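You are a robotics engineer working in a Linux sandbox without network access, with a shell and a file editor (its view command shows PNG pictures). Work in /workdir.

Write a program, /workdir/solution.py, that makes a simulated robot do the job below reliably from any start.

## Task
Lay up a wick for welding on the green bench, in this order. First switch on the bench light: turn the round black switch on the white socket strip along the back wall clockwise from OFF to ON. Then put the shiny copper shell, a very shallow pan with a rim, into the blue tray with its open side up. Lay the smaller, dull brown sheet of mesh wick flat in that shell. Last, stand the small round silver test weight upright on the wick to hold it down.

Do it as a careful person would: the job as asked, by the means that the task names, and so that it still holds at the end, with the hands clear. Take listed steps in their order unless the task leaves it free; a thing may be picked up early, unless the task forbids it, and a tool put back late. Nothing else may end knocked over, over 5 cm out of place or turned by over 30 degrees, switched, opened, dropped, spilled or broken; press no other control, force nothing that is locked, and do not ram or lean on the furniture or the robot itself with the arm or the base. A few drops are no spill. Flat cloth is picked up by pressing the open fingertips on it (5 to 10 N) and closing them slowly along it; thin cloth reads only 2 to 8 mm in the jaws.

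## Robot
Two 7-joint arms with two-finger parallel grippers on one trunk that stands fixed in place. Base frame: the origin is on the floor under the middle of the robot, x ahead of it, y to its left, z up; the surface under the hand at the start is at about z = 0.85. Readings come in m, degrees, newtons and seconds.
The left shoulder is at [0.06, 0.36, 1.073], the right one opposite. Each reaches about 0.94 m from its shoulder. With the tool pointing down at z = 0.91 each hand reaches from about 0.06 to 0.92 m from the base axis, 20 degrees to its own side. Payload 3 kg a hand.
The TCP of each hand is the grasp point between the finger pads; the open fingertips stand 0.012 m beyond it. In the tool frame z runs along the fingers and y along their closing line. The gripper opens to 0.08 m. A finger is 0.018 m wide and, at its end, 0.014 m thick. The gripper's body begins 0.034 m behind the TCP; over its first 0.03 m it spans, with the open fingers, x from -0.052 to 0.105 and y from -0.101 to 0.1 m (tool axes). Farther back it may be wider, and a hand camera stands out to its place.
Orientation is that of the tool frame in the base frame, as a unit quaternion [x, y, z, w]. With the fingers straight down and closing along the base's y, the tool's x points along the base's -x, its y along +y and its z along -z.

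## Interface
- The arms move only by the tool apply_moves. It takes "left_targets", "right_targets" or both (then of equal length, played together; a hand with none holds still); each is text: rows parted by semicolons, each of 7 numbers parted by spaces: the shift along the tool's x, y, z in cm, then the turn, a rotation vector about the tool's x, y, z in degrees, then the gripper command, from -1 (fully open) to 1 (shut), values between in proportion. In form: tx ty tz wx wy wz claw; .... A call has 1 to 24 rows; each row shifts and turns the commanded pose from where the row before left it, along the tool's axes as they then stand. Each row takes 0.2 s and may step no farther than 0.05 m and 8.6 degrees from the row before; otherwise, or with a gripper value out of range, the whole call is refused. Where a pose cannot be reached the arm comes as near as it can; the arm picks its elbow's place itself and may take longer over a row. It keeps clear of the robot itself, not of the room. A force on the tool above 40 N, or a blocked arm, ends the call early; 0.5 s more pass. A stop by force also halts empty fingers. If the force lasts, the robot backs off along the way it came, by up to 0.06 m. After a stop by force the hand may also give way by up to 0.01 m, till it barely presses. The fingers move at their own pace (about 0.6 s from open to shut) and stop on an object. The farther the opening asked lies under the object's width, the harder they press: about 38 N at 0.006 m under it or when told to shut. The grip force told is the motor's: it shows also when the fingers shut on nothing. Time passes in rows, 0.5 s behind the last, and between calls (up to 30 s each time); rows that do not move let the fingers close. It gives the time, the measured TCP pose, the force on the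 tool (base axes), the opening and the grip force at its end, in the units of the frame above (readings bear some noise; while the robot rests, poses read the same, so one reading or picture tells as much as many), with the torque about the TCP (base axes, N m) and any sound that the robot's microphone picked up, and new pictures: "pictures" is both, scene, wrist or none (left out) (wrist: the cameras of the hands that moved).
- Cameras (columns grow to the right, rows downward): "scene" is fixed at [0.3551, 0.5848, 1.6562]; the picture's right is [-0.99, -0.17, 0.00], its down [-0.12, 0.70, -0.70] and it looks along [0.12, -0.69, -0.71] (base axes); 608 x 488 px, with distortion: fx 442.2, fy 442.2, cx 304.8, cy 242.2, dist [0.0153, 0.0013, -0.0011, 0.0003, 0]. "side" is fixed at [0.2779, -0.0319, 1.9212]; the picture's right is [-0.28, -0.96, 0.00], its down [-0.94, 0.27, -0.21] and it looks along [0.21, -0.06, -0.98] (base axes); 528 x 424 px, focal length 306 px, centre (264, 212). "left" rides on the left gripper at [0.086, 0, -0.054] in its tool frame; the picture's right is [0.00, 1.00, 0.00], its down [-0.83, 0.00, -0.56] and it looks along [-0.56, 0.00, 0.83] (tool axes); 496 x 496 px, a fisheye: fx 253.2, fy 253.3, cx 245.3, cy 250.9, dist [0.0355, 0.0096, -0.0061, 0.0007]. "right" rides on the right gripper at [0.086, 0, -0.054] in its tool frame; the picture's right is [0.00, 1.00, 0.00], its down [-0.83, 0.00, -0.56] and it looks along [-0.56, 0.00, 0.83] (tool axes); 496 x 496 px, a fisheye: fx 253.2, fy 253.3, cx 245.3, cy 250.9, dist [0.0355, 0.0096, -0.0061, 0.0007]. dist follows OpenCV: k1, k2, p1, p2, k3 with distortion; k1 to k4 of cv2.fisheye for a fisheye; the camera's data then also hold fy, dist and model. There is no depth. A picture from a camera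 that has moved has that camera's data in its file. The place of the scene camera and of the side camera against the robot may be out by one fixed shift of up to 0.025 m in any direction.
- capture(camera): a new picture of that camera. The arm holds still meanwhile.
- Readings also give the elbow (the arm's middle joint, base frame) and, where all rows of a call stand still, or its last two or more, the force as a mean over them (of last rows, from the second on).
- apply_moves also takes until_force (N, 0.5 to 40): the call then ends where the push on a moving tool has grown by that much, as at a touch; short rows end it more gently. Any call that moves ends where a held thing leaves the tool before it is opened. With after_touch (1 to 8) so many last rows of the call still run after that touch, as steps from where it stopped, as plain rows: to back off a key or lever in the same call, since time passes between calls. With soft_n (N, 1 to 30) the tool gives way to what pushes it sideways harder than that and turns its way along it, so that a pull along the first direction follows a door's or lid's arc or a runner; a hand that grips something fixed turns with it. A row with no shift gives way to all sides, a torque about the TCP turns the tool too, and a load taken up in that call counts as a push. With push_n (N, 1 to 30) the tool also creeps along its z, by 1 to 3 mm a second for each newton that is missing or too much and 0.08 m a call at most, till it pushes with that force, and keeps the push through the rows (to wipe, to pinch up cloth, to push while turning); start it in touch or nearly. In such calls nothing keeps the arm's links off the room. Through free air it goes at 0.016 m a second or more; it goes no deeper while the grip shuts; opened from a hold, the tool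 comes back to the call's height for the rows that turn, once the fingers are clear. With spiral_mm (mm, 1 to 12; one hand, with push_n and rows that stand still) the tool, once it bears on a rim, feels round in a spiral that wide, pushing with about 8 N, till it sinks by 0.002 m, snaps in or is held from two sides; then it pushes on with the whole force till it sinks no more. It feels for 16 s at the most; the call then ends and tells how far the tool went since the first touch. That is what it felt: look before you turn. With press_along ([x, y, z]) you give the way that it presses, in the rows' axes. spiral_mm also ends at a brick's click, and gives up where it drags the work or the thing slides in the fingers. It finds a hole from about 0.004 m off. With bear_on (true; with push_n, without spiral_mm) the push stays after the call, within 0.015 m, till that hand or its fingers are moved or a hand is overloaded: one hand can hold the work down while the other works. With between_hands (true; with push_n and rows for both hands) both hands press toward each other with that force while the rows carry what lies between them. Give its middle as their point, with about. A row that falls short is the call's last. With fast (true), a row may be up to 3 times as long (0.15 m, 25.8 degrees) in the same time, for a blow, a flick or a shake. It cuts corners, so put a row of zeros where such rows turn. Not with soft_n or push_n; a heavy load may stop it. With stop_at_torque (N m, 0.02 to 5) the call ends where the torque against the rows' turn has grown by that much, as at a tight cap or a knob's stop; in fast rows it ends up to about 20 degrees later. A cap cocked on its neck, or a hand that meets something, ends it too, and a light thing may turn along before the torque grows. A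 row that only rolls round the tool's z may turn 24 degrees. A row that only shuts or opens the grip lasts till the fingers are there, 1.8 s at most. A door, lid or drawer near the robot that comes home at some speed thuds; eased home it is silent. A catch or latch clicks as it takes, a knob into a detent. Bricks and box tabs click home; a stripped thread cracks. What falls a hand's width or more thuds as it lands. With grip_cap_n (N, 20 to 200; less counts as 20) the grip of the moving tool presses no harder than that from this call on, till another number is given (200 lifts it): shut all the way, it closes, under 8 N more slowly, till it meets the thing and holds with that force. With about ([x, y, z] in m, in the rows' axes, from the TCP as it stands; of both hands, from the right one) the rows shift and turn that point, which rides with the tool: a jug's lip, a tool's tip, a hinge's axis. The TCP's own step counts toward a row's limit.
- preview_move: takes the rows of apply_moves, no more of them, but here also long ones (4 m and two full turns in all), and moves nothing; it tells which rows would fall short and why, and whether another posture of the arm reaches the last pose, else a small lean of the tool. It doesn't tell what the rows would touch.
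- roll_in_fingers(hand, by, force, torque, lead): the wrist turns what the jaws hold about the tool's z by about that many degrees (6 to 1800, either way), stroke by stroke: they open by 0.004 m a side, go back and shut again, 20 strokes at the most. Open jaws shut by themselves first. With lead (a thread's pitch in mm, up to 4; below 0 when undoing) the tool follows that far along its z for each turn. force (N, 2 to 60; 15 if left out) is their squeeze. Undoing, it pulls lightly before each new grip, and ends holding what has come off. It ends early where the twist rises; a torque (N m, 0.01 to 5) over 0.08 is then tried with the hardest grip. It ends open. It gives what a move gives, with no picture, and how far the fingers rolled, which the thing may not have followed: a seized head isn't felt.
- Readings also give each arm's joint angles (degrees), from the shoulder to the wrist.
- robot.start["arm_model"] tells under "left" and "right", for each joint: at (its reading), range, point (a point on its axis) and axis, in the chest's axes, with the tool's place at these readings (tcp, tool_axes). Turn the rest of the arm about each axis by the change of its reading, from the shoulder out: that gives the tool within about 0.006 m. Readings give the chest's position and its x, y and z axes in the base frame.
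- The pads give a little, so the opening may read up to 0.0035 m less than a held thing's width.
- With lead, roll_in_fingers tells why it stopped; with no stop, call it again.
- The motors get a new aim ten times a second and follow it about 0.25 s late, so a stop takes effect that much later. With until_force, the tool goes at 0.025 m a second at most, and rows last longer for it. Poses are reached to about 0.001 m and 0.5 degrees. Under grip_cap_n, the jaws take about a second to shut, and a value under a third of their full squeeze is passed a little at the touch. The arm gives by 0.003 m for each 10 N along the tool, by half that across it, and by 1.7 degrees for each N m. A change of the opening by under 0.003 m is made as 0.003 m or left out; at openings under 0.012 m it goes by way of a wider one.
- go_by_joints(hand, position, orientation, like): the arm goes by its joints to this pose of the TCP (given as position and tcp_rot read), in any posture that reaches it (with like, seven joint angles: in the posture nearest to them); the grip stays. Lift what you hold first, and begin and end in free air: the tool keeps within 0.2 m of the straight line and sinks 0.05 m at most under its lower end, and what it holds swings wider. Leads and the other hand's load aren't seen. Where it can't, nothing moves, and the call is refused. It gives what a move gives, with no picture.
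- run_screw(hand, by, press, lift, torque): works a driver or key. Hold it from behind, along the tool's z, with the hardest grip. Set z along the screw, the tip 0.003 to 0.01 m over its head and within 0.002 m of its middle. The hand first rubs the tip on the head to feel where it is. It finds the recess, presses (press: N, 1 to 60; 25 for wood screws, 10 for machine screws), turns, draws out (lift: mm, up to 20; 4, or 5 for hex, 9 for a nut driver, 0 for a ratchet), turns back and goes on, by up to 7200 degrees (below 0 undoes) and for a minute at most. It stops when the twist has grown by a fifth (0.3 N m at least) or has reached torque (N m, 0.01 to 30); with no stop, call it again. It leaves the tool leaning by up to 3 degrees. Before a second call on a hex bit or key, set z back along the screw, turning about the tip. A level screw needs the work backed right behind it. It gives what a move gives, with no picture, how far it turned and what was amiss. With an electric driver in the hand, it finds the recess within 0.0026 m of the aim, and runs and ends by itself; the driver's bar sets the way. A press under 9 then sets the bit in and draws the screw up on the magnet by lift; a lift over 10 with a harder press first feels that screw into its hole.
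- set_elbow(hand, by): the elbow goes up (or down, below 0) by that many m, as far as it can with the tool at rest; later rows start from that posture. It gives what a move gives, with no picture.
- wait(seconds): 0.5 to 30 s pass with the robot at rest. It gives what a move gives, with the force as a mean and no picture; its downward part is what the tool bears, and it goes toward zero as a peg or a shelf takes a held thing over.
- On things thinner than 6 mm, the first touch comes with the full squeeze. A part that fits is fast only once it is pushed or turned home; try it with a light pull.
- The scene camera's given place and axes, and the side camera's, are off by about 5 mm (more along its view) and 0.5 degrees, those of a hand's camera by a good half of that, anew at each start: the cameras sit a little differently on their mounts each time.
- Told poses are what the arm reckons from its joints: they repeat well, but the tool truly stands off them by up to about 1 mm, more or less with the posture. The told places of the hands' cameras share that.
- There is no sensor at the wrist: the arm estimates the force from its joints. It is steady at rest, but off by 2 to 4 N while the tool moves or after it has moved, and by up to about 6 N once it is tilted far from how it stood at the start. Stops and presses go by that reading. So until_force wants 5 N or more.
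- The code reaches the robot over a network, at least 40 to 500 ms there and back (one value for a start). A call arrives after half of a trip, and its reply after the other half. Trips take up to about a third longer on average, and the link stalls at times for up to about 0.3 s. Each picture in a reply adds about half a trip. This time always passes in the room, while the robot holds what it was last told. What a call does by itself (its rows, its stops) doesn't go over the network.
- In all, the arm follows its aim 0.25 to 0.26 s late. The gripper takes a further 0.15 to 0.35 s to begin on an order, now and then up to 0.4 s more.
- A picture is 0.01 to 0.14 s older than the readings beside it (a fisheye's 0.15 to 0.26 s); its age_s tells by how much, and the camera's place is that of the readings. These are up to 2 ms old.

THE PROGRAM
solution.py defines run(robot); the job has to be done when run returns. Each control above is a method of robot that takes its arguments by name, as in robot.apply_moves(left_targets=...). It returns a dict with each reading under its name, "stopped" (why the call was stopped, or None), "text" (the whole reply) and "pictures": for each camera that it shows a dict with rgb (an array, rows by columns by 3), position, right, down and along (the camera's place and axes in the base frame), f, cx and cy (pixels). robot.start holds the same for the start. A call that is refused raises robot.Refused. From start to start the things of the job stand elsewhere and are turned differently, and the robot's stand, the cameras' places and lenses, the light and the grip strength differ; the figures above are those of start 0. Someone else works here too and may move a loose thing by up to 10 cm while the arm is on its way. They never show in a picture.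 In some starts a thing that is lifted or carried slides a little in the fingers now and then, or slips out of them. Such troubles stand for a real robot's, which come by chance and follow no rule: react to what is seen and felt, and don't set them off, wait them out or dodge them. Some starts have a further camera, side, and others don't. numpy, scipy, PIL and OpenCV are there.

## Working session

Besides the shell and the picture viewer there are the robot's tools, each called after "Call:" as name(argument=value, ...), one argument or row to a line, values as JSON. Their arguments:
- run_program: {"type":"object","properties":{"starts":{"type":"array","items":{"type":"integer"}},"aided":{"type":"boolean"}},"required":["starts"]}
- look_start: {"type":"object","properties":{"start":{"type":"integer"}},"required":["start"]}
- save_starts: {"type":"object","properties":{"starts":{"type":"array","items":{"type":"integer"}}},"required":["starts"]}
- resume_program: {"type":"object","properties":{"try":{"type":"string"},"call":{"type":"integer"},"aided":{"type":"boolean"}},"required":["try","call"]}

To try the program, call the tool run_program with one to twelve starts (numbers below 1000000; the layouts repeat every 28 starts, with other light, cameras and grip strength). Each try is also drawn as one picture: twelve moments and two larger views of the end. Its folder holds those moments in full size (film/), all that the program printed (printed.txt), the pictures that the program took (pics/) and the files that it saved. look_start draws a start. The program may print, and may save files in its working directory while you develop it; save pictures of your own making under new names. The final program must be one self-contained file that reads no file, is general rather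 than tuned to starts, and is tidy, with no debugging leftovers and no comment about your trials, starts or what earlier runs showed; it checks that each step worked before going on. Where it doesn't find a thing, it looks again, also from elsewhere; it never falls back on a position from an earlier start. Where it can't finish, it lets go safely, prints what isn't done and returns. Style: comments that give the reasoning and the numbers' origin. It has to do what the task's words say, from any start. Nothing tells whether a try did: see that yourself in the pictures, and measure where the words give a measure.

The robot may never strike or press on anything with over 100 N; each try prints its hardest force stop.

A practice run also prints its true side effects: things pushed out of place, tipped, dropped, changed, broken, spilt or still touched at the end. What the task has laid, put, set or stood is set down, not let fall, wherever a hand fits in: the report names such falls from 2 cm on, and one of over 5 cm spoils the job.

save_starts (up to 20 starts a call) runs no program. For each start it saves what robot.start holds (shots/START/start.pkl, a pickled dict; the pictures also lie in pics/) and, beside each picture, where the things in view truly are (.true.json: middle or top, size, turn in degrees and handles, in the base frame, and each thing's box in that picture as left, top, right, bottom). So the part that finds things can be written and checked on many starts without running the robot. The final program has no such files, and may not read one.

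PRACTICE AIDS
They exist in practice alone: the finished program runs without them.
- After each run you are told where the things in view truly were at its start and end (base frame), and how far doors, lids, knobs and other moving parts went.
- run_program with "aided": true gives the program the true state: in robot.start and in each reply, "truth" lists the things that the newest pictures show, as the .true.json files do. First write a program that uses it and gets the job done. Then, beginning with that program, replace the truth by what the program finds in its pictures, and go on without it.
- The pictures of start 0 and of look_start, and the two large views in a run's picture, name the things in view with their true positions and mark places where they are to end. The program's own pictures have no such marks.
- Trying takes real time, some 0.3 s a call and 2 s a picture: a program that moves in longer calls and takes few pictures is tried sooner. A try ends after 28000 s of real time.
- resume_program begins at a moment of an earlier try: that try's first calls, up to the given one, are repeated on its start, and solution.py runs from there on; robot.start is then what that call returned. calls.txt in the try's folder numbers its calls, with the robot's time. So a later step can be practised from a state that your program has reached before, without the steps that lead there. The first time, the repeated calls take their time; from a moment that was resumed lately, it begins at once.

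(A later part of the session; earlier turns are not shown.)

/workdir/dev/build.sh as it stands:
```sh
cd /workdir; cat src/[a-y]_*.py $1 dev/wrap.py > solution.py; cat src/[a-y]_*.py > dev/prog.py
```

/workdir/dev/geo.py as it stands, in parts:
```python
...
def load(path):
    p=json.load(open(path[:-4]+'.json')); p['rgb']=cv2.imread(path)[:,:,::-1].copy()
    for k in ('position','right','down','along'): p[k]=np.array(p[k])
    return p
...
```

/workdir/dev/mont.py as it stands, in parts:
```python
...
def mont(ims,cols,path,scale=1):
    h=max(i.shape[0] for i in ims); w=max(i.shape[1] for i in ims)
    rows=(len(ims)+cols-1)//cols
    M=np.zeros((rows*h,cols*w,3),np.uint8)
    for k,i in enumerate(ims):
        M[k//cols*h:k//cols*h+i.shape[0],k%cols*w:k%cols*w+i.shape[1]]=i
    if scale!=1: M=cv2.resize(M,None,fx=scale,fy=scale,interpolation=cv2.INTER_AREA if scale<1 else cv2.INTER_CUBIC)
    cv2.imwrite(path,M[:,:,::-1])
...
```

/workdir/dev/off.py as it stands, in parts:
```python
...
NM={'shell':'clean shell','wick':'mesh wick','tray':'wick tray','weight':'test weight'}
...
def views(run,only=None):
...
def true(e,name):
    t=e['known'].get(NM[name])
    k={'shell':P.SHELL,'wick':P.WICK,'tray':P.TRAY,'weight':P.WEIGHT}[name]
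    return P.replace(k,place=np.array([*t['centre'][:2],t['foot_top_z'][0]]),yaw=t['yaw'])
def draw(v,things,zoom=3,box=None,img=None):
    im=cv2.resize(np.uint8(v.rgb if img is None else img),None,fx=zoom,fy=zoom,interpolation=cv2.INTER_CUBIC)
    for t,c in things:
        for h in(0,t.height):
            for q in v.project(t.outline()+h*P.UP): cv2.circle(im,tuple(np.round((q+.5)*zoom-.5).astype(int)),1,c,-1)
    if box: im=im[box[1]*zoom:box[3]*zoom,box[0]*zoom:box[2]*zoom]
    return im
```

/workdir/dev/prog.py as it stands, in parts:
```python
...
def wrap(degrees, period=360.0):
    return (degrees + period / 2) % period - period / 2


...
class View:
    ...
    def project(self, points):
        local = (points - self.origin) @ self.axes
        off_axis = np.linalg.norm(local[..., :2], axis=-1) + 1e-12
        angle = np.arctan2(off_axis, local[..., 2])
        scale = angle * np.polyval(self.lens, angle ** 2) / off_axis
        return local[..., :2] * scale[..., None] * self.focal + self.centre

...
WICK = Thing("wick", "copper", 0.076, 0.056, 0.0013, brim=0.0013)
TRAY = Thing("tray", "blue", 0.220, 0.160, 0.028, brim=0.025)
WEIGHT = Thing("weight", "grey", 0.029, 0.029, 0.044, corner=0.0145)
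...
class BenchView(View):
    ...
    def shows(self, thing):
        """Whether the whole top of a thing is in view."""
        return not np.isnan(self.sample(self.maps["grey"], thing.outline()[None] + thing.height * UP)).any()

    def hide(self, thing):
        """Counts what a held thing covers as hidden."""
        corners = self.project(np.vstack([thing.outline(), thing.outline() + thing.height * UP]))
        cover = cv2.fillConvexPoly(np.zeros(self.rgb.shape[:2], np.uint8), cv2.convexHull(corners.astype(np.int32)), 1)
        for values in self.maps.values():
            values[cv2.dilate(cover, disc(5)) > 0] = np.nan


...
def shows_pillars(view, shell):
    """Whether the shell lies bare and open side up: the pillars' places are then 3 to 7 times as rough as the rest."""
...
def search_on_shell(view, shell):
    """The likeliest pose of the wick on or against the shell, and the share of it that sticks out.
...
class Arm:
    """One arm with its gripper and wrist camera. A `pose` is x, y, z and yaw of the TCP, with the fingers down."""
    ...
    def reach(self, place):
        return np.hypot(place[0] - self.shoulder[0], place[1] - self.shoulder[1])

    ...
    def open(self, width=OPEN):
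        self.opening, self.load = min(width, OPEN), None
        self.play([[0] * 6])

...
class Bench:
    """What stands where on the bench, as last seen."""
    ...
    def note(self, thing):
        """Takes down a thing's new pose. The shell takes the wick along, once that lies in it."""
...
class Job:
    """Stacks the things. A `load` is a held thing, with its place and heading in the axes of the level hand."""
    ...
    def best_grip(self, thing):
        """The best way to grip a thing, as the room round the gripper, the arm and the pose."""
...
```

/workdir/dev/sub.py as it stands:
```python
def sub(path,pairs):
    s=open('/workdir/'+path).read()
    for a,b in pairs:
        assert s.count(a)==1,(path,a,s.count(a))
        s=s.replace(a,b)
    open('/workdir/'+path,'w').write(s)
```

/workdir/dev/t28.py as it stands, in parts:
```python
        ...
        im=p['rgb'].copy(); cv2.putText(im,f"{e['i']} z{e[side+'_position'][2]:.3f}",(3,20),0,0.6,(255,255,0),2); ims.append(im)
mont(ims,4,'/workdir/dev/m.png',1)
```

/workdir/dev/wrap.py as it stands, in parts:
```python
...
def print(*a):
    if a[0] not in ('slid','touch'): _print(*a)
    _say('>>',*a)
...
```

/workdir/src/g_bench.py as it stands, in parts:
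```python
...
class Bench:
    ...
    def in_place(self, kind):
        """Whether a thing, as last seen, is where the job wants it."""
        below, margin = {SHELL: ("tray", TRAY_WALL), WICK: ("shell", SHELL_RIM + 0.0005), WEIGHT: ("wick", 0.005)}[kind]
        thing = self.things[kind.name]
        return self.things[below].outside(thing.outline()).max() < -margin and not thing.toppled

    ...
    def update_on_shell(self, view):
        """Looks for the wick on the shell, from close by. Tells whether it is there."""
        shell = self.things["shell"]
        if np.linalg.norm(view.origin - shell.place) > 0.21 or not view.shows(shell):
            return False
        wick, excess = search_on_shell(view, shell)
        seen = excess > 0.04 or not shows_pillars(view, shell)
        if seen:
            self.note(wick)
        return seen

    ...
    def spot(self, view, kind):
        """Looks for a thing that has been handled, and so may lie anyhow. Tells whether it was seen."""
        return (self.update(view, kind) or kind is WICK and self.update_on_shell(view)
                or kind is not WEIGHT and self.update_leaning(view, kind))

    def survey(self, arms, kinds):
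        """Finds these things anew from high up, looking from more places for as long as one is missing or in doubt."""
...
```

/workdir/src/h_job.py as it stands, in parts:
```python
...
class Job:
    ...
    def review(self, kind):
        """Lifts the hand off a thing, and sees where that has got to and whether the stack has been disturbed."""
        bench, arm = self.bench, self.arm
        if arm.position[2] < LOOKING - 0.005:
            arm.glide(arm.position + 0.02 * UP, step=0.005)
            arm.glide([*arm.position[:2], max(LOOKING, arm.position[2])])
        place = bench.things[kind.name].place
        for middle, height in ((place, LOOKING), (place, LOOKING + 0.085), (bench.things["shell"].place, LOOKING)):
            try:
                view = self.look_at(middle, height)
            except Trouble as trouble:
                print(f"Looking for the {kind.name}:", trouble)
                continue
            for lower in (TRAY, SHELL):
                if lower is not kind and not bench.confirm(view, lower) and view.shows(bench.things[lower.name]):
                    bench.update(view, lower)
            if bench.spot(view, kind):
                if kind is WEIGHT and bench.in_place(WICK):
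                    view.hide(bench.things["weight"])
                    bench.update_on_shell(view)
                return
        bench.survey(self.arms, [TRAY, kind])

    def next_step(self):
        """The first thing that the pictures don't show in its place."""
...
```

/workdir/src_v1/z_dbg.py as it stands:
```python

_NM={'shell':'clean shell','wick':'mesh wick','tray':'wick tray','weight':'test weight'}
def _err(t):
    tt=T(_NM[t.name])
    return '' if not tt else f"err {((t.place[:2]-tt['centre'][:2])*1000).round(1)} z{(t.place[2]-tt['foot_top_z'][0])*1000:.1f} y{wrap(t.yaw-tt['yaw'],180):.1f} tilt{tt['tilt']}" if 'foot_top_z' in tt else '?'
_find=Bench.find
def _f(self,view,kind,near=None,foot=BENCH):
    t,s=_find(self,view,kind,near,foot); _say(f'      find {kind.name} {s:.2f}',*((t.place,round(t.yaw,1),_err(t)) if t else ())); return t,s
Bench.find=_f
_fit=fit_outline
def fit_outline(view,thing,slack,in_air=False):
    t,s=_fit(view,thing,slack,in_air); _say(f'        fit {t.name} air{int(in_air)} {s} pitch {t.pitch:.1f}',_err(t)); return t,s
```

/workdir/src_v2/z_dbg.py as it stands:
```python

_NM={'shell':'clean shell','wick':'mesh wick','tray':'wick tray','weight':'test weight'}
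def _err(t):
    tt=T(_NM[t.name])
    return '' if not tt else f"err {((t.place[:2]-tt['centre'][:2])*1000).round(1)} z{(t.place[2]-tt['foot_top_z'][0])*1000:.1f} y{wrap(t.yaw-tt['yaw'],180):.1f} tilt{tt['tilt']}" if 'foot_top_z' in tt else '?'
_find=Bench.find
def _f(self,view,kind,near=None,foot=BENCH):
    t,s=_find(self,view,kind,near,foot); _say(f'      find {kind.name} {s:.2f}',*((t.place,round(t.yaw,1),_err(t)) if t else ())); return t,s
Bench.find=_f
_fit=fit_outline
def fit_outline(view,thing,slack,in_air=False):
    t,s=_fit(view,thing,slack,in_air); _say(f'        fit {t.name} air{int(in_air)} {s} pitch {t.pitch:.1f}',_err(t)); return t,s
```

```bash
cd /workdir; ls runs | tr '\n' ' '; echo; cat dev/log.py; cat dev/mont.py; cat dev/sub.py; cat src/c_knob.py src/f_switch.py
```

```text
003_start2 004_start2 005_start2 006_start7 007_start7 008_start7 009_start0 009_start2 009_start21 009_start6 010_start0 010_start10 011_start0 011_start1 011_start10 012_start11 012_start12 012_start2 012_start3 012_start4 012_start5 012_start8 012_start9 013_start3 014_start4 015_start1 015_start11 015_start13 015_start14 015_start15 015_start16 015_start3 015_start4 016_start1 016_start13 016_start16 016_start4 016_start6 016_start9 017_start14 017_start15 017_start16 017_start17 017_start18 017_start19 017_start20 017_start22 018_start13 018_start15 018_start18 018_start20 018_start4 019_start15 019_start18 019_start20 020_start0 020_start1 020_start22 020_start3 020_start4 021_start0 021_start16 021_start20 021_start6 021_start7 021_start9 022_start1 022_start16 022_start18 022_start20 022_start6 022_start9 023_start1023 023_start1024 024_start2 024_start5 025_start7 026_start14 026_start19 026_start23 026_start8 
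import pickle,glob,json,cv2,numpy as np,os
def pics(run):
    """yields (entry, side, picture dict) for the wrist pictures that the program took"""
    L=pickle.load(open(run+'/log.pkl','rb')); out=[]
    last={}
    for e in L:
        for k,v in last.items(): e.setdefault(k,v)
        last={k:v for k,v in e.items() if k.startswith(('left_','right_'))}
    for side in ('left','right'):
        fs=sorted(glob.glob(f'{run}/pics/*_{side}.png')); es=[(i,e) for i,e in enumerate(L) if side in e['pics']]
        if len(fs)!=len(es): es=es[len(es)-len(fs):]
        for f,(i,e) in zip(fs,es):
            p=json.load(open(f[:-4]+'.json')); p['rgb']=cv2.imread(f)[:,:,::-1].copy(); p['file']=f; e['i']=i; out.append((i,side,e,p))
    return [o[1:] for o in sorted(out,key=lambda o:o[:2])]
import sys,pickle,cv2,numpy as np
def mont(ims,cols,path,scale=1):
    h=max(i.shape[0] for i in ims); w=max(i.shape[1] for i in ims)
    rows=(len(ims)+cols-1)//cols
    M=np.zeros((rows*h,cols*w,3),np.uint8)
    for k,i in enumerate(ims):
        M[k//cols*h:k//cols*h+i.shape[0],k%cols*w:k%cols*w+i.shape[1]]=i
    if scale!=1: M=cv2.resize(M,None,fx=scale,fy=scale,interpolation=cv2.INTER_AREA if scale<1 else cv2.INTER_CUBIC)
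    cv2.imwrite(path,M[:,:,::-1])
if __name__=='__main__':
    cam=sys.argv[1]; a,b=int(sys.argv[2]),int(sys.argv[3])
    ims=[]
    for s in range(a,b):
        d=pickle.load(open(f'shots/{s}/start.pkl','rb'))
        im=d['pictures'][cam]['rgb'].copy()
        cv2.putText(im,str(s),(5,25),0,0.9,(255,255,0),2)
        ims.append(im)
    mont(ims,4,f'dev/m_{cam}.png',float(sys.argv[4]) if len(sys.argv)>4 else 1)
def sub(path,pairs):
    s=open('/workdir/'+path).read()
    for a,b in pairs:
        assert s.count(a)==1,(path,a,s.count(a))
        s=s.replace(a,b)
    open('/workdir/'+path,'w').write(s)
# ---------------------------------------------------------------------------------------------- the switch, seen

KNOB_RADIUS = 0.0175
KNOB_FRONT = 0.026  # the bar of the knob stands this far proud of the socket strip
KNOB_BODY = 0.010  # and its round body, whose outline is seen, this far on average


def knob_candidates(view):
    """Lines of sight to round black spots on a bright ground, each with its angular radius and roundness."""
    grey = cv2.GaussianBlur(view.rgb.mean(axis=2), (0, 0), 0.7)
    ground = cv2.morphologyEx(grey, cv2.MORPH_CLOSE, disc(17))
    dark = (grey < 0.45 * ground) & (ground > 0.4 * np.percentile(grey, 98))
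    found = []
    for outline in cv2.findContours(dark.astype(np.uint8), cv2.RETR_EXTERNAL, cv2.CHAIN_APPROX_NONE)[0]:
        middle, radius = cv2.minEnclosingCircle(outline)
        roundness = cv2.contourArea(cv2.convexHull(outline)) / (np.pi * radius ** 2 + 1e-9)
        if radius > 4 and roundness > 0.55:  # the black plug on the strip hangs together with its cord
            found.append(((view.origin, view.ray(np.array(middle))), radius / view.focal[0], roundness))
    return found


def find_knobs(views):
    """Places on the back wall where two views agree on a spot of the knob's size, the roundest first."""
    found = []
    for first, second in itertools.combinations([knob_candidates(view) for view in views], 2):
        for pair in itertools.product(first, second):
            point, miss = crossing([line for line, _, _ in pair])
            radii = [angle * np.linalg.norm(point - line[0]) for line, angle, _ in pair]
            on_wall = 0.75 < point[0] < 1.15 and abs(point[1]) < 0.45 and 0.1 < point[2] - BENCH < 0.35
            if on_wall and miss < 0.006 and all(0.75 < radius / KNOB_RADIUS < 1.4 for radius in radii):
                found.append((sum(roundness for _, _, roundness in pair), point + [KNOB_BODY, 0, 0]))
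    return [point for _, point in sorted(found, key=lambda item: -item[0])]


def read_knob(view, foot):
    """Reads a close view of the knob whose foot on the strip is about at `foot`.

    Gives the lines of sight to the middle of its body and to its white pointer, and the pointer's slant:
    about -45 at OFF (up and left), +45 at ON.
    """
    step, half = 0.0004, 110
    span = np.arange(-half, half + 1) * step
    right, down = np.meshgrid(span, span)
    wall = foot + np.stack([np.full_like(right, -KNOB_BODY), -right, -down], axis=-1)
    grey = view.sample(view.rgb, wall).mean(axis=2)
    dark = cv2.morphologyEx((grey < 0.45 * np.percentile(grey, 80)).astype(np.uint8), cv2.MORPH_OPEN, disc(5))
    outlines = cv2.findContours(dark, cv2.RETR_EXTERNAL, cv2.CHAIN_APPROX_NONE)[0]
    shape = np.zeros_like(dark)
    if outlines:  # the pointer cuts a notch into the outline, which the hull closes
        cv2.fillConvexPoly(shape, cv2.convexHull(max(outlines, key=cv2.contourArea)), 1)
    body = cv2.morphologyEx(shape, cv2.MORPH_OPEN, disc(0.85 * KNOB_RADIUS / step))
    if not 0.7 < body.sum() * step ** 2 / (np.pi * KNOB_RADIUS ** 2) < 1.5:
        raise Trouble("no round knob in the close view")
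    marks = cv2.morphologyEx(grey, cv2.MORPH_TOPHAT, disc(8)) * shape
    labels, count = ndimage.label(marks > 0.5 * marks.max())
    best = None
    for label in range(1, count + 1):
        mark = marks * (labels == label)
        spread = np.cov([right.ravel(), -down.ravel()], aweights=mark.ravel(), bias=True)
        variances, directions = np.linalg.eigh(spread)
        width, length = np.sqrt(12 * np.abs(variances))
        if 0.008 < length < 0.017 and 0.0015 < width < 0.005 and (best is None or mark.sum() > best[0].sum()):
            best = mark, wrap(np.degrees(np.arctan2(*directions[:, 1])), 180)
    if best is None:
        raise Trouble("no pointer on the knob")
    sights = [np.average(wall.reshape(-1, 3), axis=0, weights=w.ravel()) - view.origin for w in (body, best[0])]
    return [(view.origin, sight / np.linalg.norm(sight)) for sight in sights], best[1]


# ---------------------------------------------------------------------------------------------- the switch, turned

# How each hand comes at the knob: pitch, yaw, roll, and a posture in which the wrist passes 2 cm or more
# from the welder's box. The left wrist can only make the quarter turn with its camera on top.
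KNOB_STANCES = {"left": (12, -10, 180, [38, 72, -52, 48, -35, -10, -93]),
                "right": (20, -6, 0, [50, 82, -75, 50, 50, 15, 25])}
CAMERA_IN_TOOL = np.array([0.086, 0.0, -0.054])


def inspect_knob(arm, foot, offset):
    """Reads the knob with the camera at `offset` from its foot, looking from under the fingers."""
    *_, roll, like = KNOB_STANCES[arm.side]
    axes = stance(-6, 25)
    arm.jump(foot + offset - axes @ CAMERA_IN_TOOL, axes, [*like[:6], like[6] + roll])
    return read_knob(arm.view(), foot)


def measure_knob(arm, foot):
    """The knob's foot on the strip and its pointer's slant, from three close views."""
    pointers = []
    for offset in ([-0.26, 0, 0.07], [-0.19, 0.06, 0.02], [-0.17, 0, 0]):
        ((origin, sight), pointer), slant = inspect_knob(arm, foot, offset)
        pointers.append(pointer)
        if len(pointers) == 3:  # the pointer gives the depth, the view along the axis gives the middle
            point, miss = crossing(pointers)
            if miss > 0.002:
                raise Trouble("the views of the pointer don't agree")
            foot = point + [KNOB_FRONT, 0, 0]
        foot = origin + sight * (foot[0] - KNOB_BODY - origin[0]) / sight[0] + [KNOB_BODY, 0, 0]
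    return foot, slant


def turn_knob(arm, foot, slant):
    """Grips the knob's bar, 9 mm thick, and turns it from `slant` clockwise to its stop at ON."""
    pitch, yaw, roll, like = KNOB_STANCES[arm.side]
    forward = stance(yaw, pitch)[:, 2]
    grip = foot + [0.008 - KNOB_FRONT, 0, 0] - TIP * forward  # fingertips 8 mm down the bar, 6 short of the body

    def stand_off(back, up, twist):
        arm.jump(grip - back * forward + up * UP, stance(yaw, pitch, roll + twist),
                 [*like[:6], like[6] + arm.sign * twist])

    arm.open(0.026)
    stand_off(0.06, 0.04, slant)
    stand_off(0.02, 0, slant)
    arm.glide(grip, stance(yaw, pitch, roll + slant), step=0.002, until_force=8)
    try:
        if (grip - arm.position) @ forward > 0.006:
            raise Trouble("the fingers didn't get over the knob's bar")
        arm.shut(0.009, 20)
        if not 0.005 < arm.width < 0.014:
            raise Trouble("the jaws didn't close on the knob's bar")
        sweep = 49 - slant  # 4 degrees past ON make up for the give of pads and wrist
        arm.play([[0, 0, 0, 0, 0, sweep / 24]] * 24, stop_at_torque=0.9)
    finally:
        arm.open(0.026)
        arm.glide(arm.position - 0.015 * forward + 0.003 * UP, step=0.005)
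        arm.glide(arm.position - 0.02 * forward + 0.04 * UP, step=0.01)
        stand_off(0.07, 0.06, 0)


def switch_on(arms):
    """Finds the light switch and turns it on. Gives its foot on the strip."""
    views = []
    for x, y, z in ((0.55, 0.17, 1.25), (0.60, 0.24, 1.20), (0.48, 0.14, 1.30)):
        for arm in arms:
            arm.jump([x, -arm.sign * y, z], stance(arm.sign * 12, 50), [20, -10, 10, 120, 0, 35, 20])
            views.append(arm.view())
        for foot in find_knobs(views)[:2]:
            # The left arm keeps farther from the welder, so it does the work wherever it reaches.
            arm, other = arms if np.linalg.norm(foot - arms[0].shoulder) < 0.968 else arms[::-1]
            other.park()
            try:
                for _ in range(3):
                    foot, slant = measure_knob(arm, foot)
                    if slant < 35:
                        turn_knob(arm, foot, slant)
                        _, slant = inspect_knob(arm, foot, [-0.17, 0, 0])
                    if slant > 35:
                        return foot
            except Trouble as trouble:
                print("At the switch:", trouble)
            finally:
                arm.open()
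                arm.jump([0.55, -arm.sign * 0.2, 1.25], stance(0, 70), [20, -10, 10, 120, 0, 55, 20])
    raise Trouble("the light switch could not be turned on")
```

```bash
cd /workdir; sh dev/build.sh src/z_dbg.py; cat > dev/t60.py <<'E'
import sys,glob
from off import *
ims=[]
for run in sys.argv[1:]:
    import pickle
    L=pickle.load(open(f'runs/{run}/log.pkl','rb'))
    last=[i for i,e in enumerate(L) if e['pics']][-1]
    for e,a,v in views('runs/'+run,[last]):
        if not e['known']: continue
        sh,wk,wt=(true(e,n) for n in('shell','wick','weight'))
        d=np.linalg.norm(v.origin-sh.place); s0=v.shows(sh)
        v.hide(wt); s1=v.shows(sh)
        w,ex=P.search_on_shell(v,sh)
        print(run,last,f'd{d:.3f}',s0,s1,'true',((wk.place-sh.place)@sh.axes*1000).round(1)[:2],round(P.wrap(wk.yaw-sh.yaw,180)),'seen',((w.place-sh.place)@sh.axes*1000).round(1)[:2],round(P.wrap(w.yaw-sh.yaw,180)),f'ex{ex:.2f}',P.shows_pillars(v,sh))
        c=v.project(sh.place).astype(int)
        im=draw(v,[(w,(255,0,255))],2,(max(c[0]-100,0),max(c[1]-100,0),max(c[0]-100,0)+200,max(c[1]-100,0)+200))
        cv2.putText(im,run,(4,16),0,0.5,(255,255,0),1); ims.append(im)
mont(ims,4,'dev/m.png')
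E
python dev/t60.py 026_start19 026_start14 026_start8 025_start7 024_start2 024_start5 022_start1 022_start16 022_start18 022_start20 022_start6 022_start9
```

```text
026_start19 311 d0.136 True False true [-20.5  -2.6] -4 seen [-20.8  -4.1] -4 ex0.16 False
026_start14 332 d0.143 True False true [3.4 2.9] -10 seen [3.6 2.3] -12 ex0.00 False
026_start8 339 d0.140 True False true [ 0.2 -1. ] -2 seen [-0.1 -1.5] -2 ex0.00 False
024_start2 235 d0.160 False False true [-1.4 -0.4] 0 seen [-1.5 -2. ] 0 ex0.00 False
024_start5 324 d0.137 True False true [ 0.4 -0.9] 2 seen [ 0. -1.] 2 ex0.00 False
022_start1 16 d0.513 True True true [  30.9 -100.2] -32 seen [  32.2 -100.3] -32 ex0.95 True
022_start16 28 d0.545 False False true [-324.9  -22.9] -56 seen [-14.  -1.] 2 ex0.02 False
022_start18 46 d0.670 False False true [-140.8  -94.7] 31 seen [-100.7  -76.7] -8 ex0.04 False
022_start20 64 d0.397 True True true [218.1 113.2] 67 seen [ 0. 12.] 0 ex0.03 False
022_start6 28 d0.706 False False true [ -89.3 -213.3] 31 seen [-55.5 -99.7] -80 ex-0.01 False
022_start9 103 d0.339 True True true [ 57.3 196.5] -57 seen [-1.5  0.9] 2 ex0.00 True
```

View /workdir/dev/m.png

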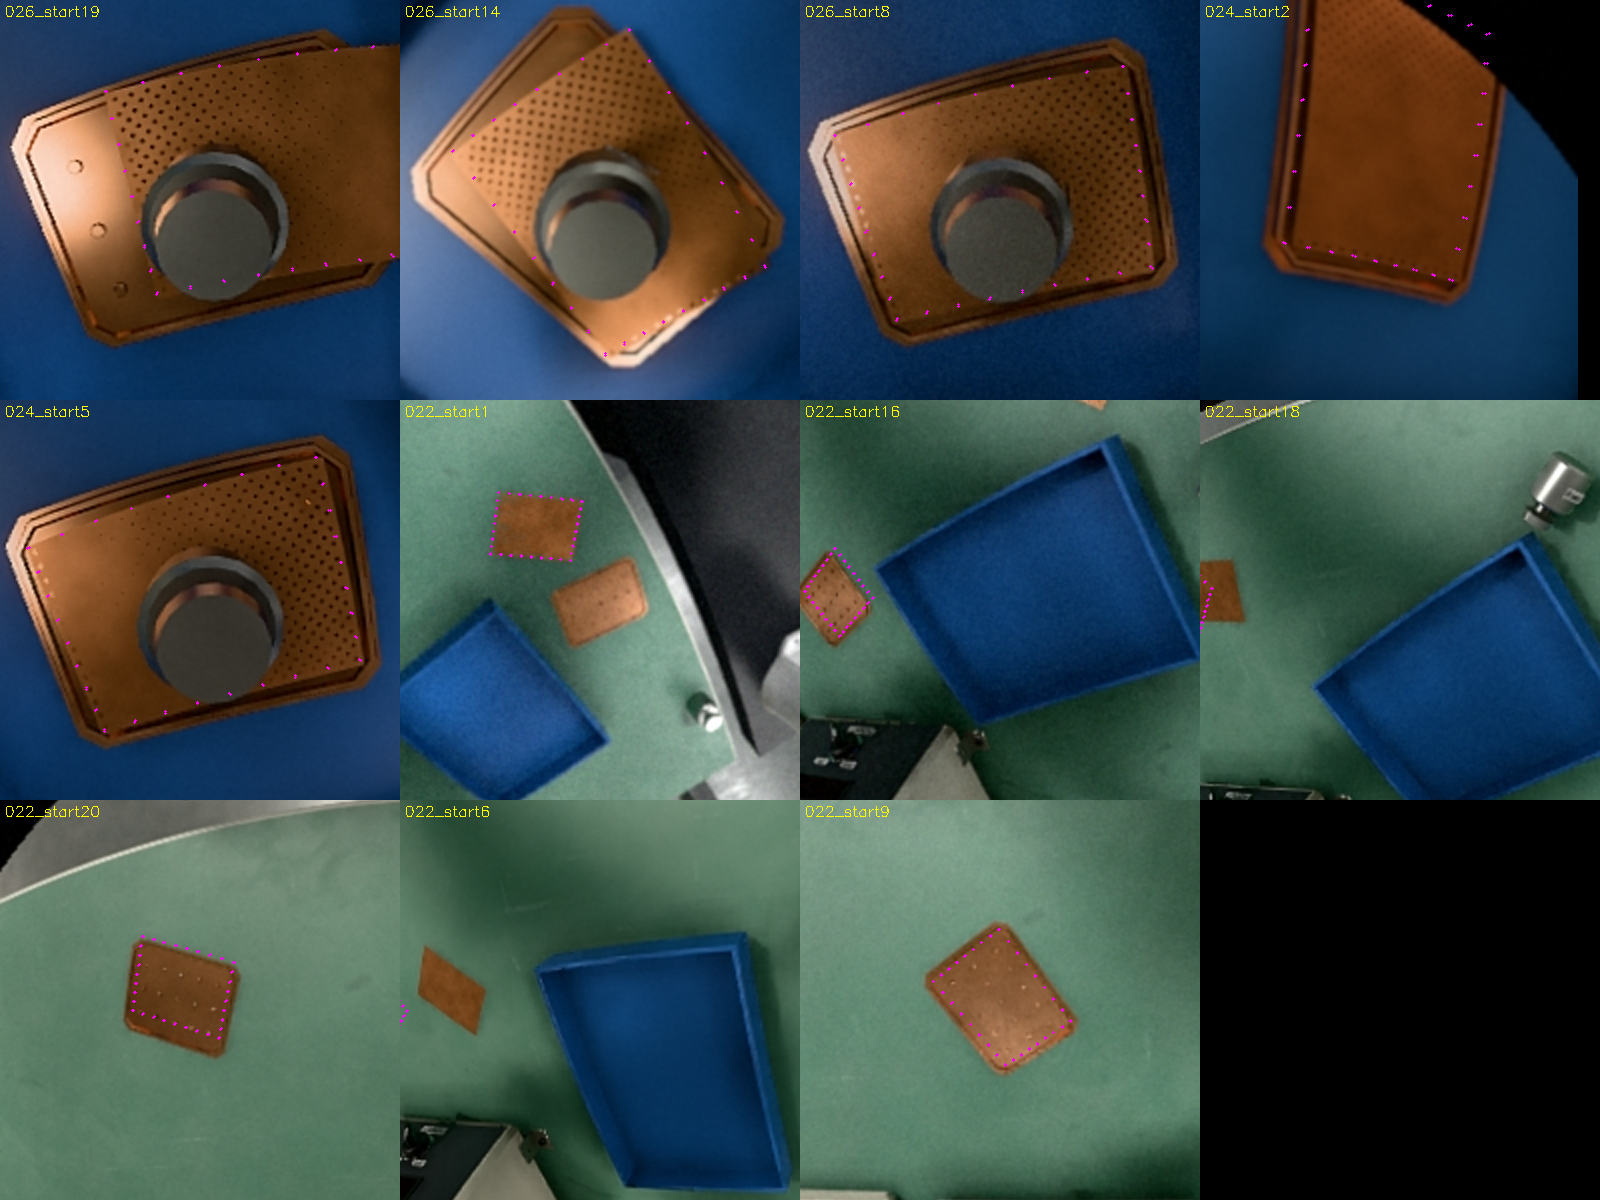

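```bash
cd /workdir; python - <<'E'
import sys; sys.path.insert(0,'dev')
from sub import sub
sub('src/g_bench.py',[("""            return False
        wick, excess = search_on_shell(view, shell)
""","""            return False
        view.hide(self.things["weight"])
        wick, excess = search_on_shell(view, shell)
""")])
sub('src/h_job.py',[("""            if bench.spot(view, kind):
                if kind is WEIGHT and bench.in_place(WICK):
                    view.hide(bench.things["weight"])
                    bench.update_on_shell(view)
                return
        bench.survey(self.arms, [TRAY, kind])
""","""            if bench.spot(view, kind):
                break
        else:
            view = None
            bench.survey(self.arms, [TRAY, kind])
        if kind is WEIGHT and bench.in_place(WICK) and not (view and bench.update_on_shell(view)):
            self.review(WICK)  # the weight may have shifted it
""")])
E
grep -n -B7 "weight isn't where" runs/026_start19/trace.txt | cut -c1-170 | head -70
```

```text
389-     confirm shell False err [ 4.  -4.5] z0.0 y-2.7 tilt0 
390-      find weight 0.53 [0.687  0.0277 0.85  ] 0.0 err [-35.    1.7] z4.0 y-48.0 tilt90 
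391-     update_on_shell False 
392-     next_action ##### step weight: weight None
393-  [249] 392 apply l [0.6864 0.0273 0.9705] F[-1  0  1] w0.0429 q[ 25  34   4  85  -2  61 -31]
394-  [250] 393 apply l [0.6863 0.0275 0.9704] F[-1  0  1] w0.0429 q[ 25  34   4  85  -2  61 -30]
395-      find weight 0.63 [0.714  0.0327 0.85  ] 0.0 err [-8.   6.7] z4.0 y-48.0 tilt90 
396:>> With the weight: the weight isn't where it was seen
```

```bash
cd /workdir; grep -n "#####\|>>" runs/026_start8/trace.txt | cut -c1-200 | head -20; grep -n "find" runs/026_start8/trace.txt | head -12 | cut -c1-160
```

```text
44:     next_action ##### step shell: shell None
80:     next_action ##### step wick: wick (array([0.3461, 0.0633, 0.85  ]), np.float64(160.27220657453051))
88:>> With the wick: the wick isn't under the fingertips
99:     next_action ##### step wick: wick None
139:     next_action ##### step weight: weight None
161:>> With the weight: dropped
170:     next_action ##### step weight: weight None
185:>> With the weight: the weight slipped out of the fingers
196:     next_action ##### step weight: weight None
216:>> With the weight: dropped
225:     next_action ##### step weight: weight None
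247:>> With the weight: dropped
258:     next_action ##### step wick: weight None
265:>> With the weight: the weight isn't where it was seen
282:     next_action ##### step wick: weight None
322:     next_action ##### step wick: wick (array([0.4671, 0.0203, 0.854 ]), np.float64(168.73595802340483))
339:     next_action ##### step wick: wick (array([0.4671, 0.0201, 0.854 ]), np.float64(169.0609136610512))
356:     next_action ##### step weight: weight None
388:     next_action ##### step weight: weight None
406:>> With the weight: dropped
31:      find tray 0.79 [ 0.4743 -0.0089  0.85  ] 77.0 err [-0.7 -0.9] z0.0 y0.0 tilt0 
33:      find tray 0.75 [ 0.4755 -0.0046  0.85  ] 77.4 err [0.5 3.4] z0.0 y0.4 tilt0 
35:      find shell 0.79 [ 0.3924 -0.1914  0.85  ] 101.1 err [-1.6  2.6] z0.0 y0.1 tilt0 
37:      find shell 0.96 [ 0.3941 -0.1928  0.85  ] 101.7 err [0.1 1.2] z0.0 y0.7 tilt0 
39:      find wick 0.99 [0.3161 0.0633 0.85  ] 160.3 err [-0.9  1.3] z0.0 y-0.7 tilt0 
41:      find wick 0.96 [0.315  0.0643 0.85  ] 160.8 err [-2.   2.3] z0.0 y-0.2 tilt0 
42:      find weight 0.69 [ 0.2631 -0.016   0.85  ] 0.0 err [0.1 3. ] z0.0 y31.0 tilt0 
43:      find weight 0.65 [ 0.2631 -0.019   0.85  ] 0.0 err [0.1 0. ] z0.0 y31.0 tilt0 
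50:      find shell 0.96 [ 0.394  -0.1942  0.85  ] 101.7 err [ 0.  -0.2] z0.0 y0.7 tilt0 
55:      find shell 0.88 [ 0.3941 -0.1944  0.85  ] 101.9 err [ 0.1 -0.4] z0.0 y0.9 tilt0 
59:      find shell 0.84 [ 0.3938 -0.1941  0.85  ] 101.9 err [-0.2 -0.1] z0.0 y0.9 tilt0 
63:      find shell 0.79 [ 0.3941 -0.1941  0.85  ] 101.8 err [ 0.1 -0.1] z0.0 y0.8 tilt0 
```

```bash
cd /workdir; for r in 026_start8 026_start14 026_start23; do echo == $r; grep -n -B4 "weight isn't where" runs/$r/trace.txt | grep -v "apply" | cut -c1-150 | head -40; done; sed -n 250,266p runs/026_start8/trace.txt | cut -c1-150; sed -n 74,99p runs/026_start8/trace.txt | cut -c1-150
```

```text
== 026_start8
261-  [161] 263 go_by l [ 0.4228 -0.0424  1.1199] F[0 1 0] w0.0797 q[ 36  -3  12 115   1  68  17]
264-      find weight 0.90 [ 0.4242 -0.057   0.854 ] 246.0 err [ 1.2 -3. ] z6.0 y84.0 tilt90 LYING
265:>> With the weight: the weight isn't where it was seen
--
449-  [271] 438 go_by l [ 0.4488 -0.0228  1.1204] F[-1  0  1] w0.0800 q[ 37  -2   7 114   0  68 -60]
452-      find weight 0.90 [ 0.4649 -0.0342  0.854 ] 324.0 err [ 2.9 -3.2] z1.0 y-88.0 tilt90 LYING
453:>> With the weight: the weight isn't where it was seen
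== 026_start14
280-     next_action ##### step weight: weight None
283-      find weight 0.88 [0.5252 0.1299 0.854 ] 258.0 err [ 2.2 -3.1] z4.0 y83.0 tilt90 LYING
284:>> With the weight: the weight isn't where it was seen
== 026_start23
243-  [151] 265 go_by l [0.4474 0.0022 1.1199] F[-1  0  0] w0.0797 q[ 31  -6  11 118   1  68  27]
246-      find weight 0.88 [ 0.4532 -0.0078  0.8588] 276.0 err [ 1.2 -0.8] z8.8 y84.0 tilt90 LYING
247:>> With the weight: the weight isn't where it was seen
--
457-  [269] 474 go_by l [0.4844 0.0628 1.1197] F[-1  2  2] w0.0797 q[ 25  -7  10 119   1  68 -41]
460-      find weight 0.19
461:>> With the weight: the weight isn't where it was seen
--
520-  [300] 531 go_by l [0.488  0.0128 1.1201] F[-1  0  0] w0.0797 q[ 35  -1   4 113   0  69   9]
523-      find weight 0.46
524:>> With the weight: the weight isn't where it was seen
--
533-     next_action ##### step wick: weight None
536-      find weight 0.39
537:>> With the weight: the weight isn't where it was seen
--
611-  [343] 614 go_by r [0.4845 0.0634 1.1196] F[-1  0  0] w0.0797 q[ 49   7  -4 102   1  71  30]
614-      find weight 0.50 [0.4594 0.0158 0.854 ] 0.0 err [217.4 501.8] z859.0 y19.0 tilt90 
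615:>> With the weight: the weight isn't where it was seen
--
686-  [379] 680 go_by r [0.4836 0.0617 1.1204] F[ 1  0 -1] w0.0797 q[ 42   7   3 102   0  70 -60]
689-      find weight 0.33
690:>> With the weight: the weight isn't where it was seen
--
761-  [415] 749 go_by l [0.4833 0.0614 1.12  ] F[2 1 0] w0.0797 q[ 27  -7   8 119   1  68 -40]
764-      find weight 0.22
765:>> With the weight: the weight isn't where it was seen
        fit tray [0.   0.75 0.8  0.5 ] err [1.  0.5] z0.0 y-0.0 tilt0 
     confirm tray True err [1.  0.5] z0.0 y-0.0 tilt0 
        fit shell [1.  1.  0.9 1. ] err [1.5 0.3] z0.0 y-0.9 tilt0 
     confirm shell False err [-0.  -8.1] z0.0 y1.6 tilt0 
        fit shell [1.  1.  0.9 1. ] err [1.5 0.3] z0.0 y-0.9 tilt0 
      find shell 0.95 [0.4685 0.0203 0.854 ] 168.1 err [1.5 0.3] z0.0 y-0.9 tilt0 
      find weight 0.63 [ 0.4222 -0.043   0.854 ] 0.0 err [-0.8 11. ] z6.0 y18.0 tilt90 
     update_on_shell True [-1.8 -4.4  3.5] err [1.1 0.2] z0.5 y0.1 tilt0 
     next_action ##### step wick: weight None
  [159] 260 apply l [ 0.4005 -0.056   1.0998] F[0 1 0] w0.0797 q[ 56  -3  -5 118   0  65 -48]
  [160] 261 go_by r [ 0.3097 -0.5399  1.2203] F[0 1 1] w0.0800 q[-34 -45  -1 137  -1  89 -15]
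  [161] 263 go_by l [ 0.4228 -0.0424  1.1199] F[0 1 0] w0.0797 q[ 36  -3  12 115   1  68  17]
  [162] 265 apply l [ 0.4214 -0.0431  0.974 ] F[-1  0  2] w0.0428 q[ 36   6  13 126  -2  48  19]
  [163] 266 apply l [ 0.4217 -0.0428  0.974 ] F[-1 -1  2] w0.0428 q[ 36   6  13 126  -2  48  19]
      find weight 0.90 [ 0.4242 -0.057   0.854 ] 246.0 err [ 1.2 -3. ] z6.0 y84.0 tilt90 LYING
>> With the weight: the weight isn't where it was seen
  [164] 267 apply l [ 0.482  -0.0726  0.935 ] F[-1  0  1] w0.0797 q[ 34  20  13 114  -6  47  35]
  [48] 88 apply r [0.4092 0.0261 0.9356] F[0 1 2] w0.0800 q[  53    6   -5  132    1   41 -121]
  [49] 89 apply r [0.4089 0.0262 0.936 ] F[0 1 2] w0.0800 q[  53    6   -5  132    1   41 -121]
        fit tray [0.8  0.65 1.   0.  ] err [ 0.5 -0.2] z0.0 y0.4 tilt0 
     confirm tray True err [ 0.5 -0.2] z0.0 y0.4 tilt0 
        fit shell [1. 1. 1. 1.] err [0.3 0.3] z0.0 y-0.0 tilt0 
      find shell 0.95 [0.4673 0.0133 0.854 ] 168.0 err [0.3 0.3] z0.0 y-0.0 tilt0 
     next_action ##### step wick: wick (array([0.3461, 0.0633, 0.85  ]), np.float64(160.27220657453051))
  [50] 92 apply r [0.4085 0.0271 1.0999] F[0 2 2] w0.0800 q[  52   -6   -3  121    0   65 -120]
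  [51] 93 go_by l [0.3098 0.5397 1.2196] F[-1  1  0] w0.0794 q[-34 -45  -1 137  -1  89 -15]
  [52] 96 go_by r [0.316  0.0631 1.1202] F[1 2 2] w0.0800 q[ 50 -11   8 124   2  67 -33]
  [53] 98 apply r [0.3162 0.0632 0.9338] F[-1  2  3] w0.0260 q[ 49   3  10 137  -1  40 -30]
  [54] 100 apply r [0.3159 0.0635 0.899 ] F[0 0 3] w0.0161 q[ 49   7  10 138  -2  35 -30]
  [55] 104 apply r [0.3162 0.0636 0.8628] F[0 2 5] w0.0161 q[ 53  12   6 139  -2  29 -30] stopped in row 17 (right hand): the force on the tool change
  [56] 105 apply r [0.3162 0.0636 0.8628] F[0 2 5] w0.0161 q[ 53  12   6 139  -2  29 -30]
>> With the wick: the wick isn't under the fingertips
  [57] 106 apply r [0.3161 0.0634 0.8828] F[0 0 4] w0.0161 q[ 53   9   6 139  -2  32 -30]
  [58] 107 apply r [0.3157 0.063  0.9348] F[1 3 3] w0.0161 q[ 52   3   7 138   0  39 -31]
  [59] 109 apply r [0.3164 0.1237 0.9347] F[0 1 2] w0.0800 q[ 54  11   8 127  -2  43 -26]
  [60] 109 apply r [0.3164 0.1237 0.9346] F[0 2 2] w0.0800 q[ 54  11   8 127  -2  43 -26]
        fit tray [0.5  0.   0.65 0.  ] err [0.9 1.2] z0.0 y0.4 tilt0 
     confirm tray True err [0.9 1.2] z0.0 y0.4 tilt0 
        fit shell [1.  0.  0.  0.7] err [-0.4  0. ] z0.0 y-0.5 tilt0 
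     confirm shell True err [-0.4  0. ] z0.0 y-0.5 tilt0 
        fit wick [1. 1. 1. 1.] err [-0.9 -0.2] z0.0 y0.0 tilt0 
      find wick 0.96 [0.3161 0.1448 0.85  ] 168.0 err [-0.9 -0.2] z0.0 y0.0 tilt0 
     next_action ##### step wick: wick None
```

```bash
cd /workdir; cat dev/t56.py; ls shots | wc -l; ls shots/8 shots/8/pics; python - <<'E'
import pickle
d=pickle.load(open('/workdir/dev/lay.pkl','rb')); print(type(d), list(d)[:30] if isinstance(d,dict) else len(d))
E
```

```text
from off import *
import glob,json,pickle,time
class R:
    Refused=Exception
st=pickle.load(open('../shots/0/start.pkl','rb')); r=R(); r.start=st
LAY={}
for f in glob.glob('../runs/*/log.pkl'):
    n=int(f.split('start')[1].split('/')[0])%28
    if n in LAY: continue
    for e in pickle.load(open(f,'rb')):
        if all(k in e.get('known',{}) for k in('wick tray','wick bench light switch','clean shell','mesh wick','test weight')): LAY[n]=e['known']; break
pickle.dump(LAY,open('lay.pkl','wb')); print(len(LAY))
ims=[]
for n,T in sorted(LAY.items()):
    b=P.Bench(np.array(T['wick bench light switch']['centre'])+[0.011,0,0])
    tr=T['wick tray']; c=np.array(tr['centre'])
    for k in(P.TRAY,P.SHELL,P.WICK,P.WEIGHT): b.note(P.replace(k,place=c,yaw=tr['yaw']))
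    j=P.Job([P.Arm(r,'left'),P.Arm(r,'right')],b)
    im=np.full((200,320,3),255,np.uint8); px=lambda p:(int(120-p[1]*300),int(260-p[0]*300))
    for t in b.obstacles():
        for p in t.outline(): cv2.circle(im,px(p),1,(0,0,0),-1)
    places=P.plan_grid(b.low+0.07,b.high-0.03,0.03,0.85).reshape(-1,3); k=0
    for p in places[b.on_mat(places)]:
        for a in j.arms:
            for tw in (-45,0,60,105):
                s=P.replace(P.TOPPLED,place=p,yaw=a.bearing(p)+180+a.sign*tw)
                if j.righting_pose(a,s,0.015) is not None: cv2.line(im,px(p),px(p+0.02*s.axes[:,0]),(255,0,0) if a.sign>0 else (0,0,255),1); k+=1
    cv2.putText(im,f'{n}: {k}',(3,14),0,0.5,(0,0,0),1); print(n,k,end=" | ")
40
shots/8:
pics
start.pkl

shots/8/pics:
000_left.json
000_left.png
000_left.true.json
000_right.json
000_right.png
000_right.true.json
000_scene.json
000_scene.png
000_scene.true.json
000_side.json
000_side.png
000_side.true.json
<class 'dict'> [11, 5, 18, 6, 4, 2, 13, 15, 16, 9, 10, 3, 1, 0, 19, 20, 12, 7, 14, 21, 8, 22, 17]
```

```bash
cd /workdir/dev; cat > t61.py <<'E'
from off import *
import glob,json,pickle,time
class R:
    Refused=Exception
st=pickle.load(open('../shots/0/start.pkl','rb')); r=R(); r.start=st
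def layout(n):
    T={}
    for f in sorted(glob.glob(f'../shots/{n}/pics/*.true.json')):
        d=json.load(open(f))
        for t in (d if isinstance(d,list) else d.get('things',[])):
            if 'centre' in t: T[t['name']]=t
    return T
LAY=pickle.load(open('lay.pkl','rb'))
def job(n):
    T=layout(n); T={**LAY.get(n,{}),**T}
    if 'wick bench light switch' not in T: return None
    b=P.Bench(np.array(T['wick bench light switch']['centre'])+[0.011,0,0])
    for k in(P.TRAY,P.SHELL,P.WICK,P.WEIGHT):
        if NM[k.name] not in T: return None
        t=T[NM[k.name]]; b.note(P.replace(k,place=np.array(t['centre']),yaw=t['yaw']))
    return P.Job([P.Arm(r,'left'),P.Arm(r,'right')],b)
if __name__=='__main__':
  for n in range(28):
    j=job(n)
    if j is None: print(n,'-'); continue
    b=j.bench; s=f'{n:2d}'
    for k in(P.SHELL,P.WICK,P.WEIGHT):
        j.step=k; t=b.things[k.name]
        room,arm,pose=j.best_grip(t)
        s+=f" | {k.name} {room*1000:5.1f} {arm.side[0] if arm else '-'} r{arm.reach(pose):.2f} sh{np.linalg.norm((pose[:3]-t.place)[:2])*1000:2.0f}" if arm else f' | {k.name} none'
        tr=b.things['tray']
        if k is not P.WEIGHT: b.note(P.replace(t,place=tr.place,yaw=tr.yaw))
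    print(s)
E
sh build.sh src/z_dbg.py; python t61.py
```

```text
 0 | shell  12.0 l r0.67 sh 0 | wick  12.0 r r0.52 sh 0 | weight  12.0 l r0.41 sh 0
 1 | shell  12.0 l r0.47 sh10 | wick  12.0 l r0.57 sh 0 | weight  12.0 r r0.54 sh 0
 2 | shell  12.0 l r0.61 sh 0 | wick  12.0 l r0.52 sh 0 | weight  12.0 l r0.35 sh 0
 3 | shell  12.0 l r0.53 sh 0 | wick  12.0 l r0.35 sh 0 | weight  12.0 r r0.50 sh 0
 4 | shell  12.0 r r0.38 sh 0 | wick  12.0 r r0.54 sh 0 | weight  12.0 l r0.43 sh 0
 5 | shell  12.0 l r0.64 sh 0 | wick   2.0 l r0.37 sh10 | weight  12.0 r r0.64 sh 0
 6 | shell  12.0 r r0.36 sh 0 | wick  12.0 r r0.40 sh 0 | weight  12.0 r r0.62 sh 0
 7 | shell  12.0 r r0.28 sh 0 | wick  12.0 l r0.58 sh 0 | weight  12.0 l r0.60 sh 0
 8 | shell  12.0 r r0.37 sh 0 | wick   2.0 l r0.39 sh 0 | weight  12.0 l r0.43 sh 0
 9 | shell  12.0 r r0.36 sh 0 | wick  12.0 l r0.51 sh 0 | weight  12.0 r r0.53 sh 0
10 | shell -45.1 r r0.46 sh20 | wick  12.0 l r0.54 sh 0 | weight  12.0 l r0.35 sh 0
11 | shell -19.3 l r0.68 sh 0 | wick  12.0 l r0.56 sh 0 | weight  12.0 l r0.49 sh 0
12 | shell  12.0 r r0.40 sh20 | wick  -7.8 r r0.50 sh 0 | weight  12.0 r r0.59 sh 0
13 | shell  12.0 l r0.55 sh 0 | wick  12.0 l r0.65 sh 0 | weight  12.0 l r0.55 sh 0
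14 | shell  12.0 r r0.40 sh 0 | wick  12.0 l r0.54 sh 0 | weight  12.0 l r0.57 sh 0
15 | shell  12.0 l r0.56 sh 0 | wick  12.0 l r0.50 sh10 | weight  12.0 l r0.43 sh 0
16 | shell  11.3 l r0.67 sh20 | wick  12.0 r r0.47 sh 0 | weight  12.0 r r0.62 sh 0
17 | shell  12.0 r r0.36 sh 0 | wick  12.0 l r0.56 sh 0 | weight  12.0 l r0.44 sh 0
18 | shell  12.0 r r0.28 sh 0 | wick  12.0 l r0.65 sh 0 | weight  12.0 r r0.56 sh 0
19 | shell  12.0 r r0.38 sh 0 | wick  12.0 r r0.48 sh 0 | weight  12.0 r r0.58 sh 0
20 | shell  12.0 r r0.29 sh 0 | wick  12.0 l r0.60 sh 0 | weight  12.0 l r0.37 sh 0
21 | shell   0.3 r r0.45 sh20 | wick  12.0 l r0.48 sh 0 | weight  12.0 r r0.51 sh 0
22 | shell  12.0 r r0.37 sh 0 | wick  12.0 r r0.70 sh 0 | weight  12.0 r r0.65 sh 0
23 -
24 | shell  10.5 l r0.65 sh20 | wick  12.0 l r0.42 sh 0 | weight  12.0 r r0.56 sh 0
25 | shell  12.0 r r0.40 sh 0 | wick  12.0 r r0.66 sh 0 | weight  12.0 l r0.41 sh 0
26 | shell  12.0 l r0.73 sh 0 | wick  12.0 l r0.43 sh 0 | weight  12.0 r r0.68 sh 0
27 | shell  12.0 l r0.66 sh 0 | wick  12.0 l r0.53 sh 0 | weight  12.0 l r0.38 sh 0
```

```bash
cd /workdir; cat dev/moved.py; python dev/moved.py 2>&1 | tail -40 | cut -c1-170
```

```text
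import pickle,sys,numpy as np
L=pickle.load(open(sys.argv[1]+'/log.pkl','rb')); name=sys.argv[2] if len(sys.argv)>2 else 'wick tray'
last=None
for i,e in enumerate(L):
    t=e['known'].get(name)
    if t is None: continue
    if last is not None and (np.linalg.norm(np.subtract(t['centre'],last['centre']))>0.0025 or abs(t['yaw']-last['yaw'])>2): 
        print(i,{k:v for k,v in e['kw'].items() if 'targets' not in k},np.round(np.subtract(t['centre'],last['centre'])*1000),t['yaw']-last['yaw'],e['stopped'])
    elif e['stopped'] and 'push' not in str(e['stopped']) and 'touch' not in str(e['stopped']): print('  ',i,str(e['stopped'])[:100])
    last=t
Traceback (most recent call last):
  File "/workdir/dev/moved.py", line 2, in <module>
    L=pickle.load(open(sys.argv[1]+'/log.pkl','rb')); name=sys.argv[2] if len(sys.argv)>2 else 'wick tray'
                       ~~~~~~~~^^^
IndexError: list index out of range
```

```bash
cd /workdir; cat > dev/t62.py <<'E'
import pickle,glob,numpy as np
for f in sorted(glob.glob('runs/0[12]*/log.pkl')):
    L=pickle.load(open(f,'rb')); out=[]
    for name in('wick tray','clean shell','mesh wick','test weight'):
        last=None
        for i,e in enumerate(L):
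            t=e.get('known',{}).get(name)
            if t is None: continue
            if last is not None:
                d=np.linalg.norm(np.subtract(t['centre'],last['centre'])[:2])
                if d>0.03 and not held: out.append(f"{name.split()[1]}@{i} {d*100:.0f}cm {t['yaw']-last['yaw']:.0f}°")
                if d>0.003: break
            last=t; held=False
            if any(e.get(s+'_position') is not None and np.linalg.norm(np.subtract(e[s+'_position'],t['centre']))<0.03 for s in('left','right')): break
    if out: print(f.split('/')[1],out)
E
python dev/t62.py
```

```text
011_start10 ['shell@36 9cm 0°', 'wick@76 10cm -1°']
012_start5 ['wick@72 7cm -1°']
015_start15 ['shell@35 6cm 2°']
016_start1 ['wick@7 6cm 4°']
017_start15 ['weight@67 5cm 1°']
017_start19 ['wick@58 6cm -1°']
020_start1 ['shell@35 4cm -2°']
020_start22 ['shell@35 3cm 0°']
021_start9 ['shell@35 5cm 2°']
026_start8 ['wick@54 8cm 7°']
```

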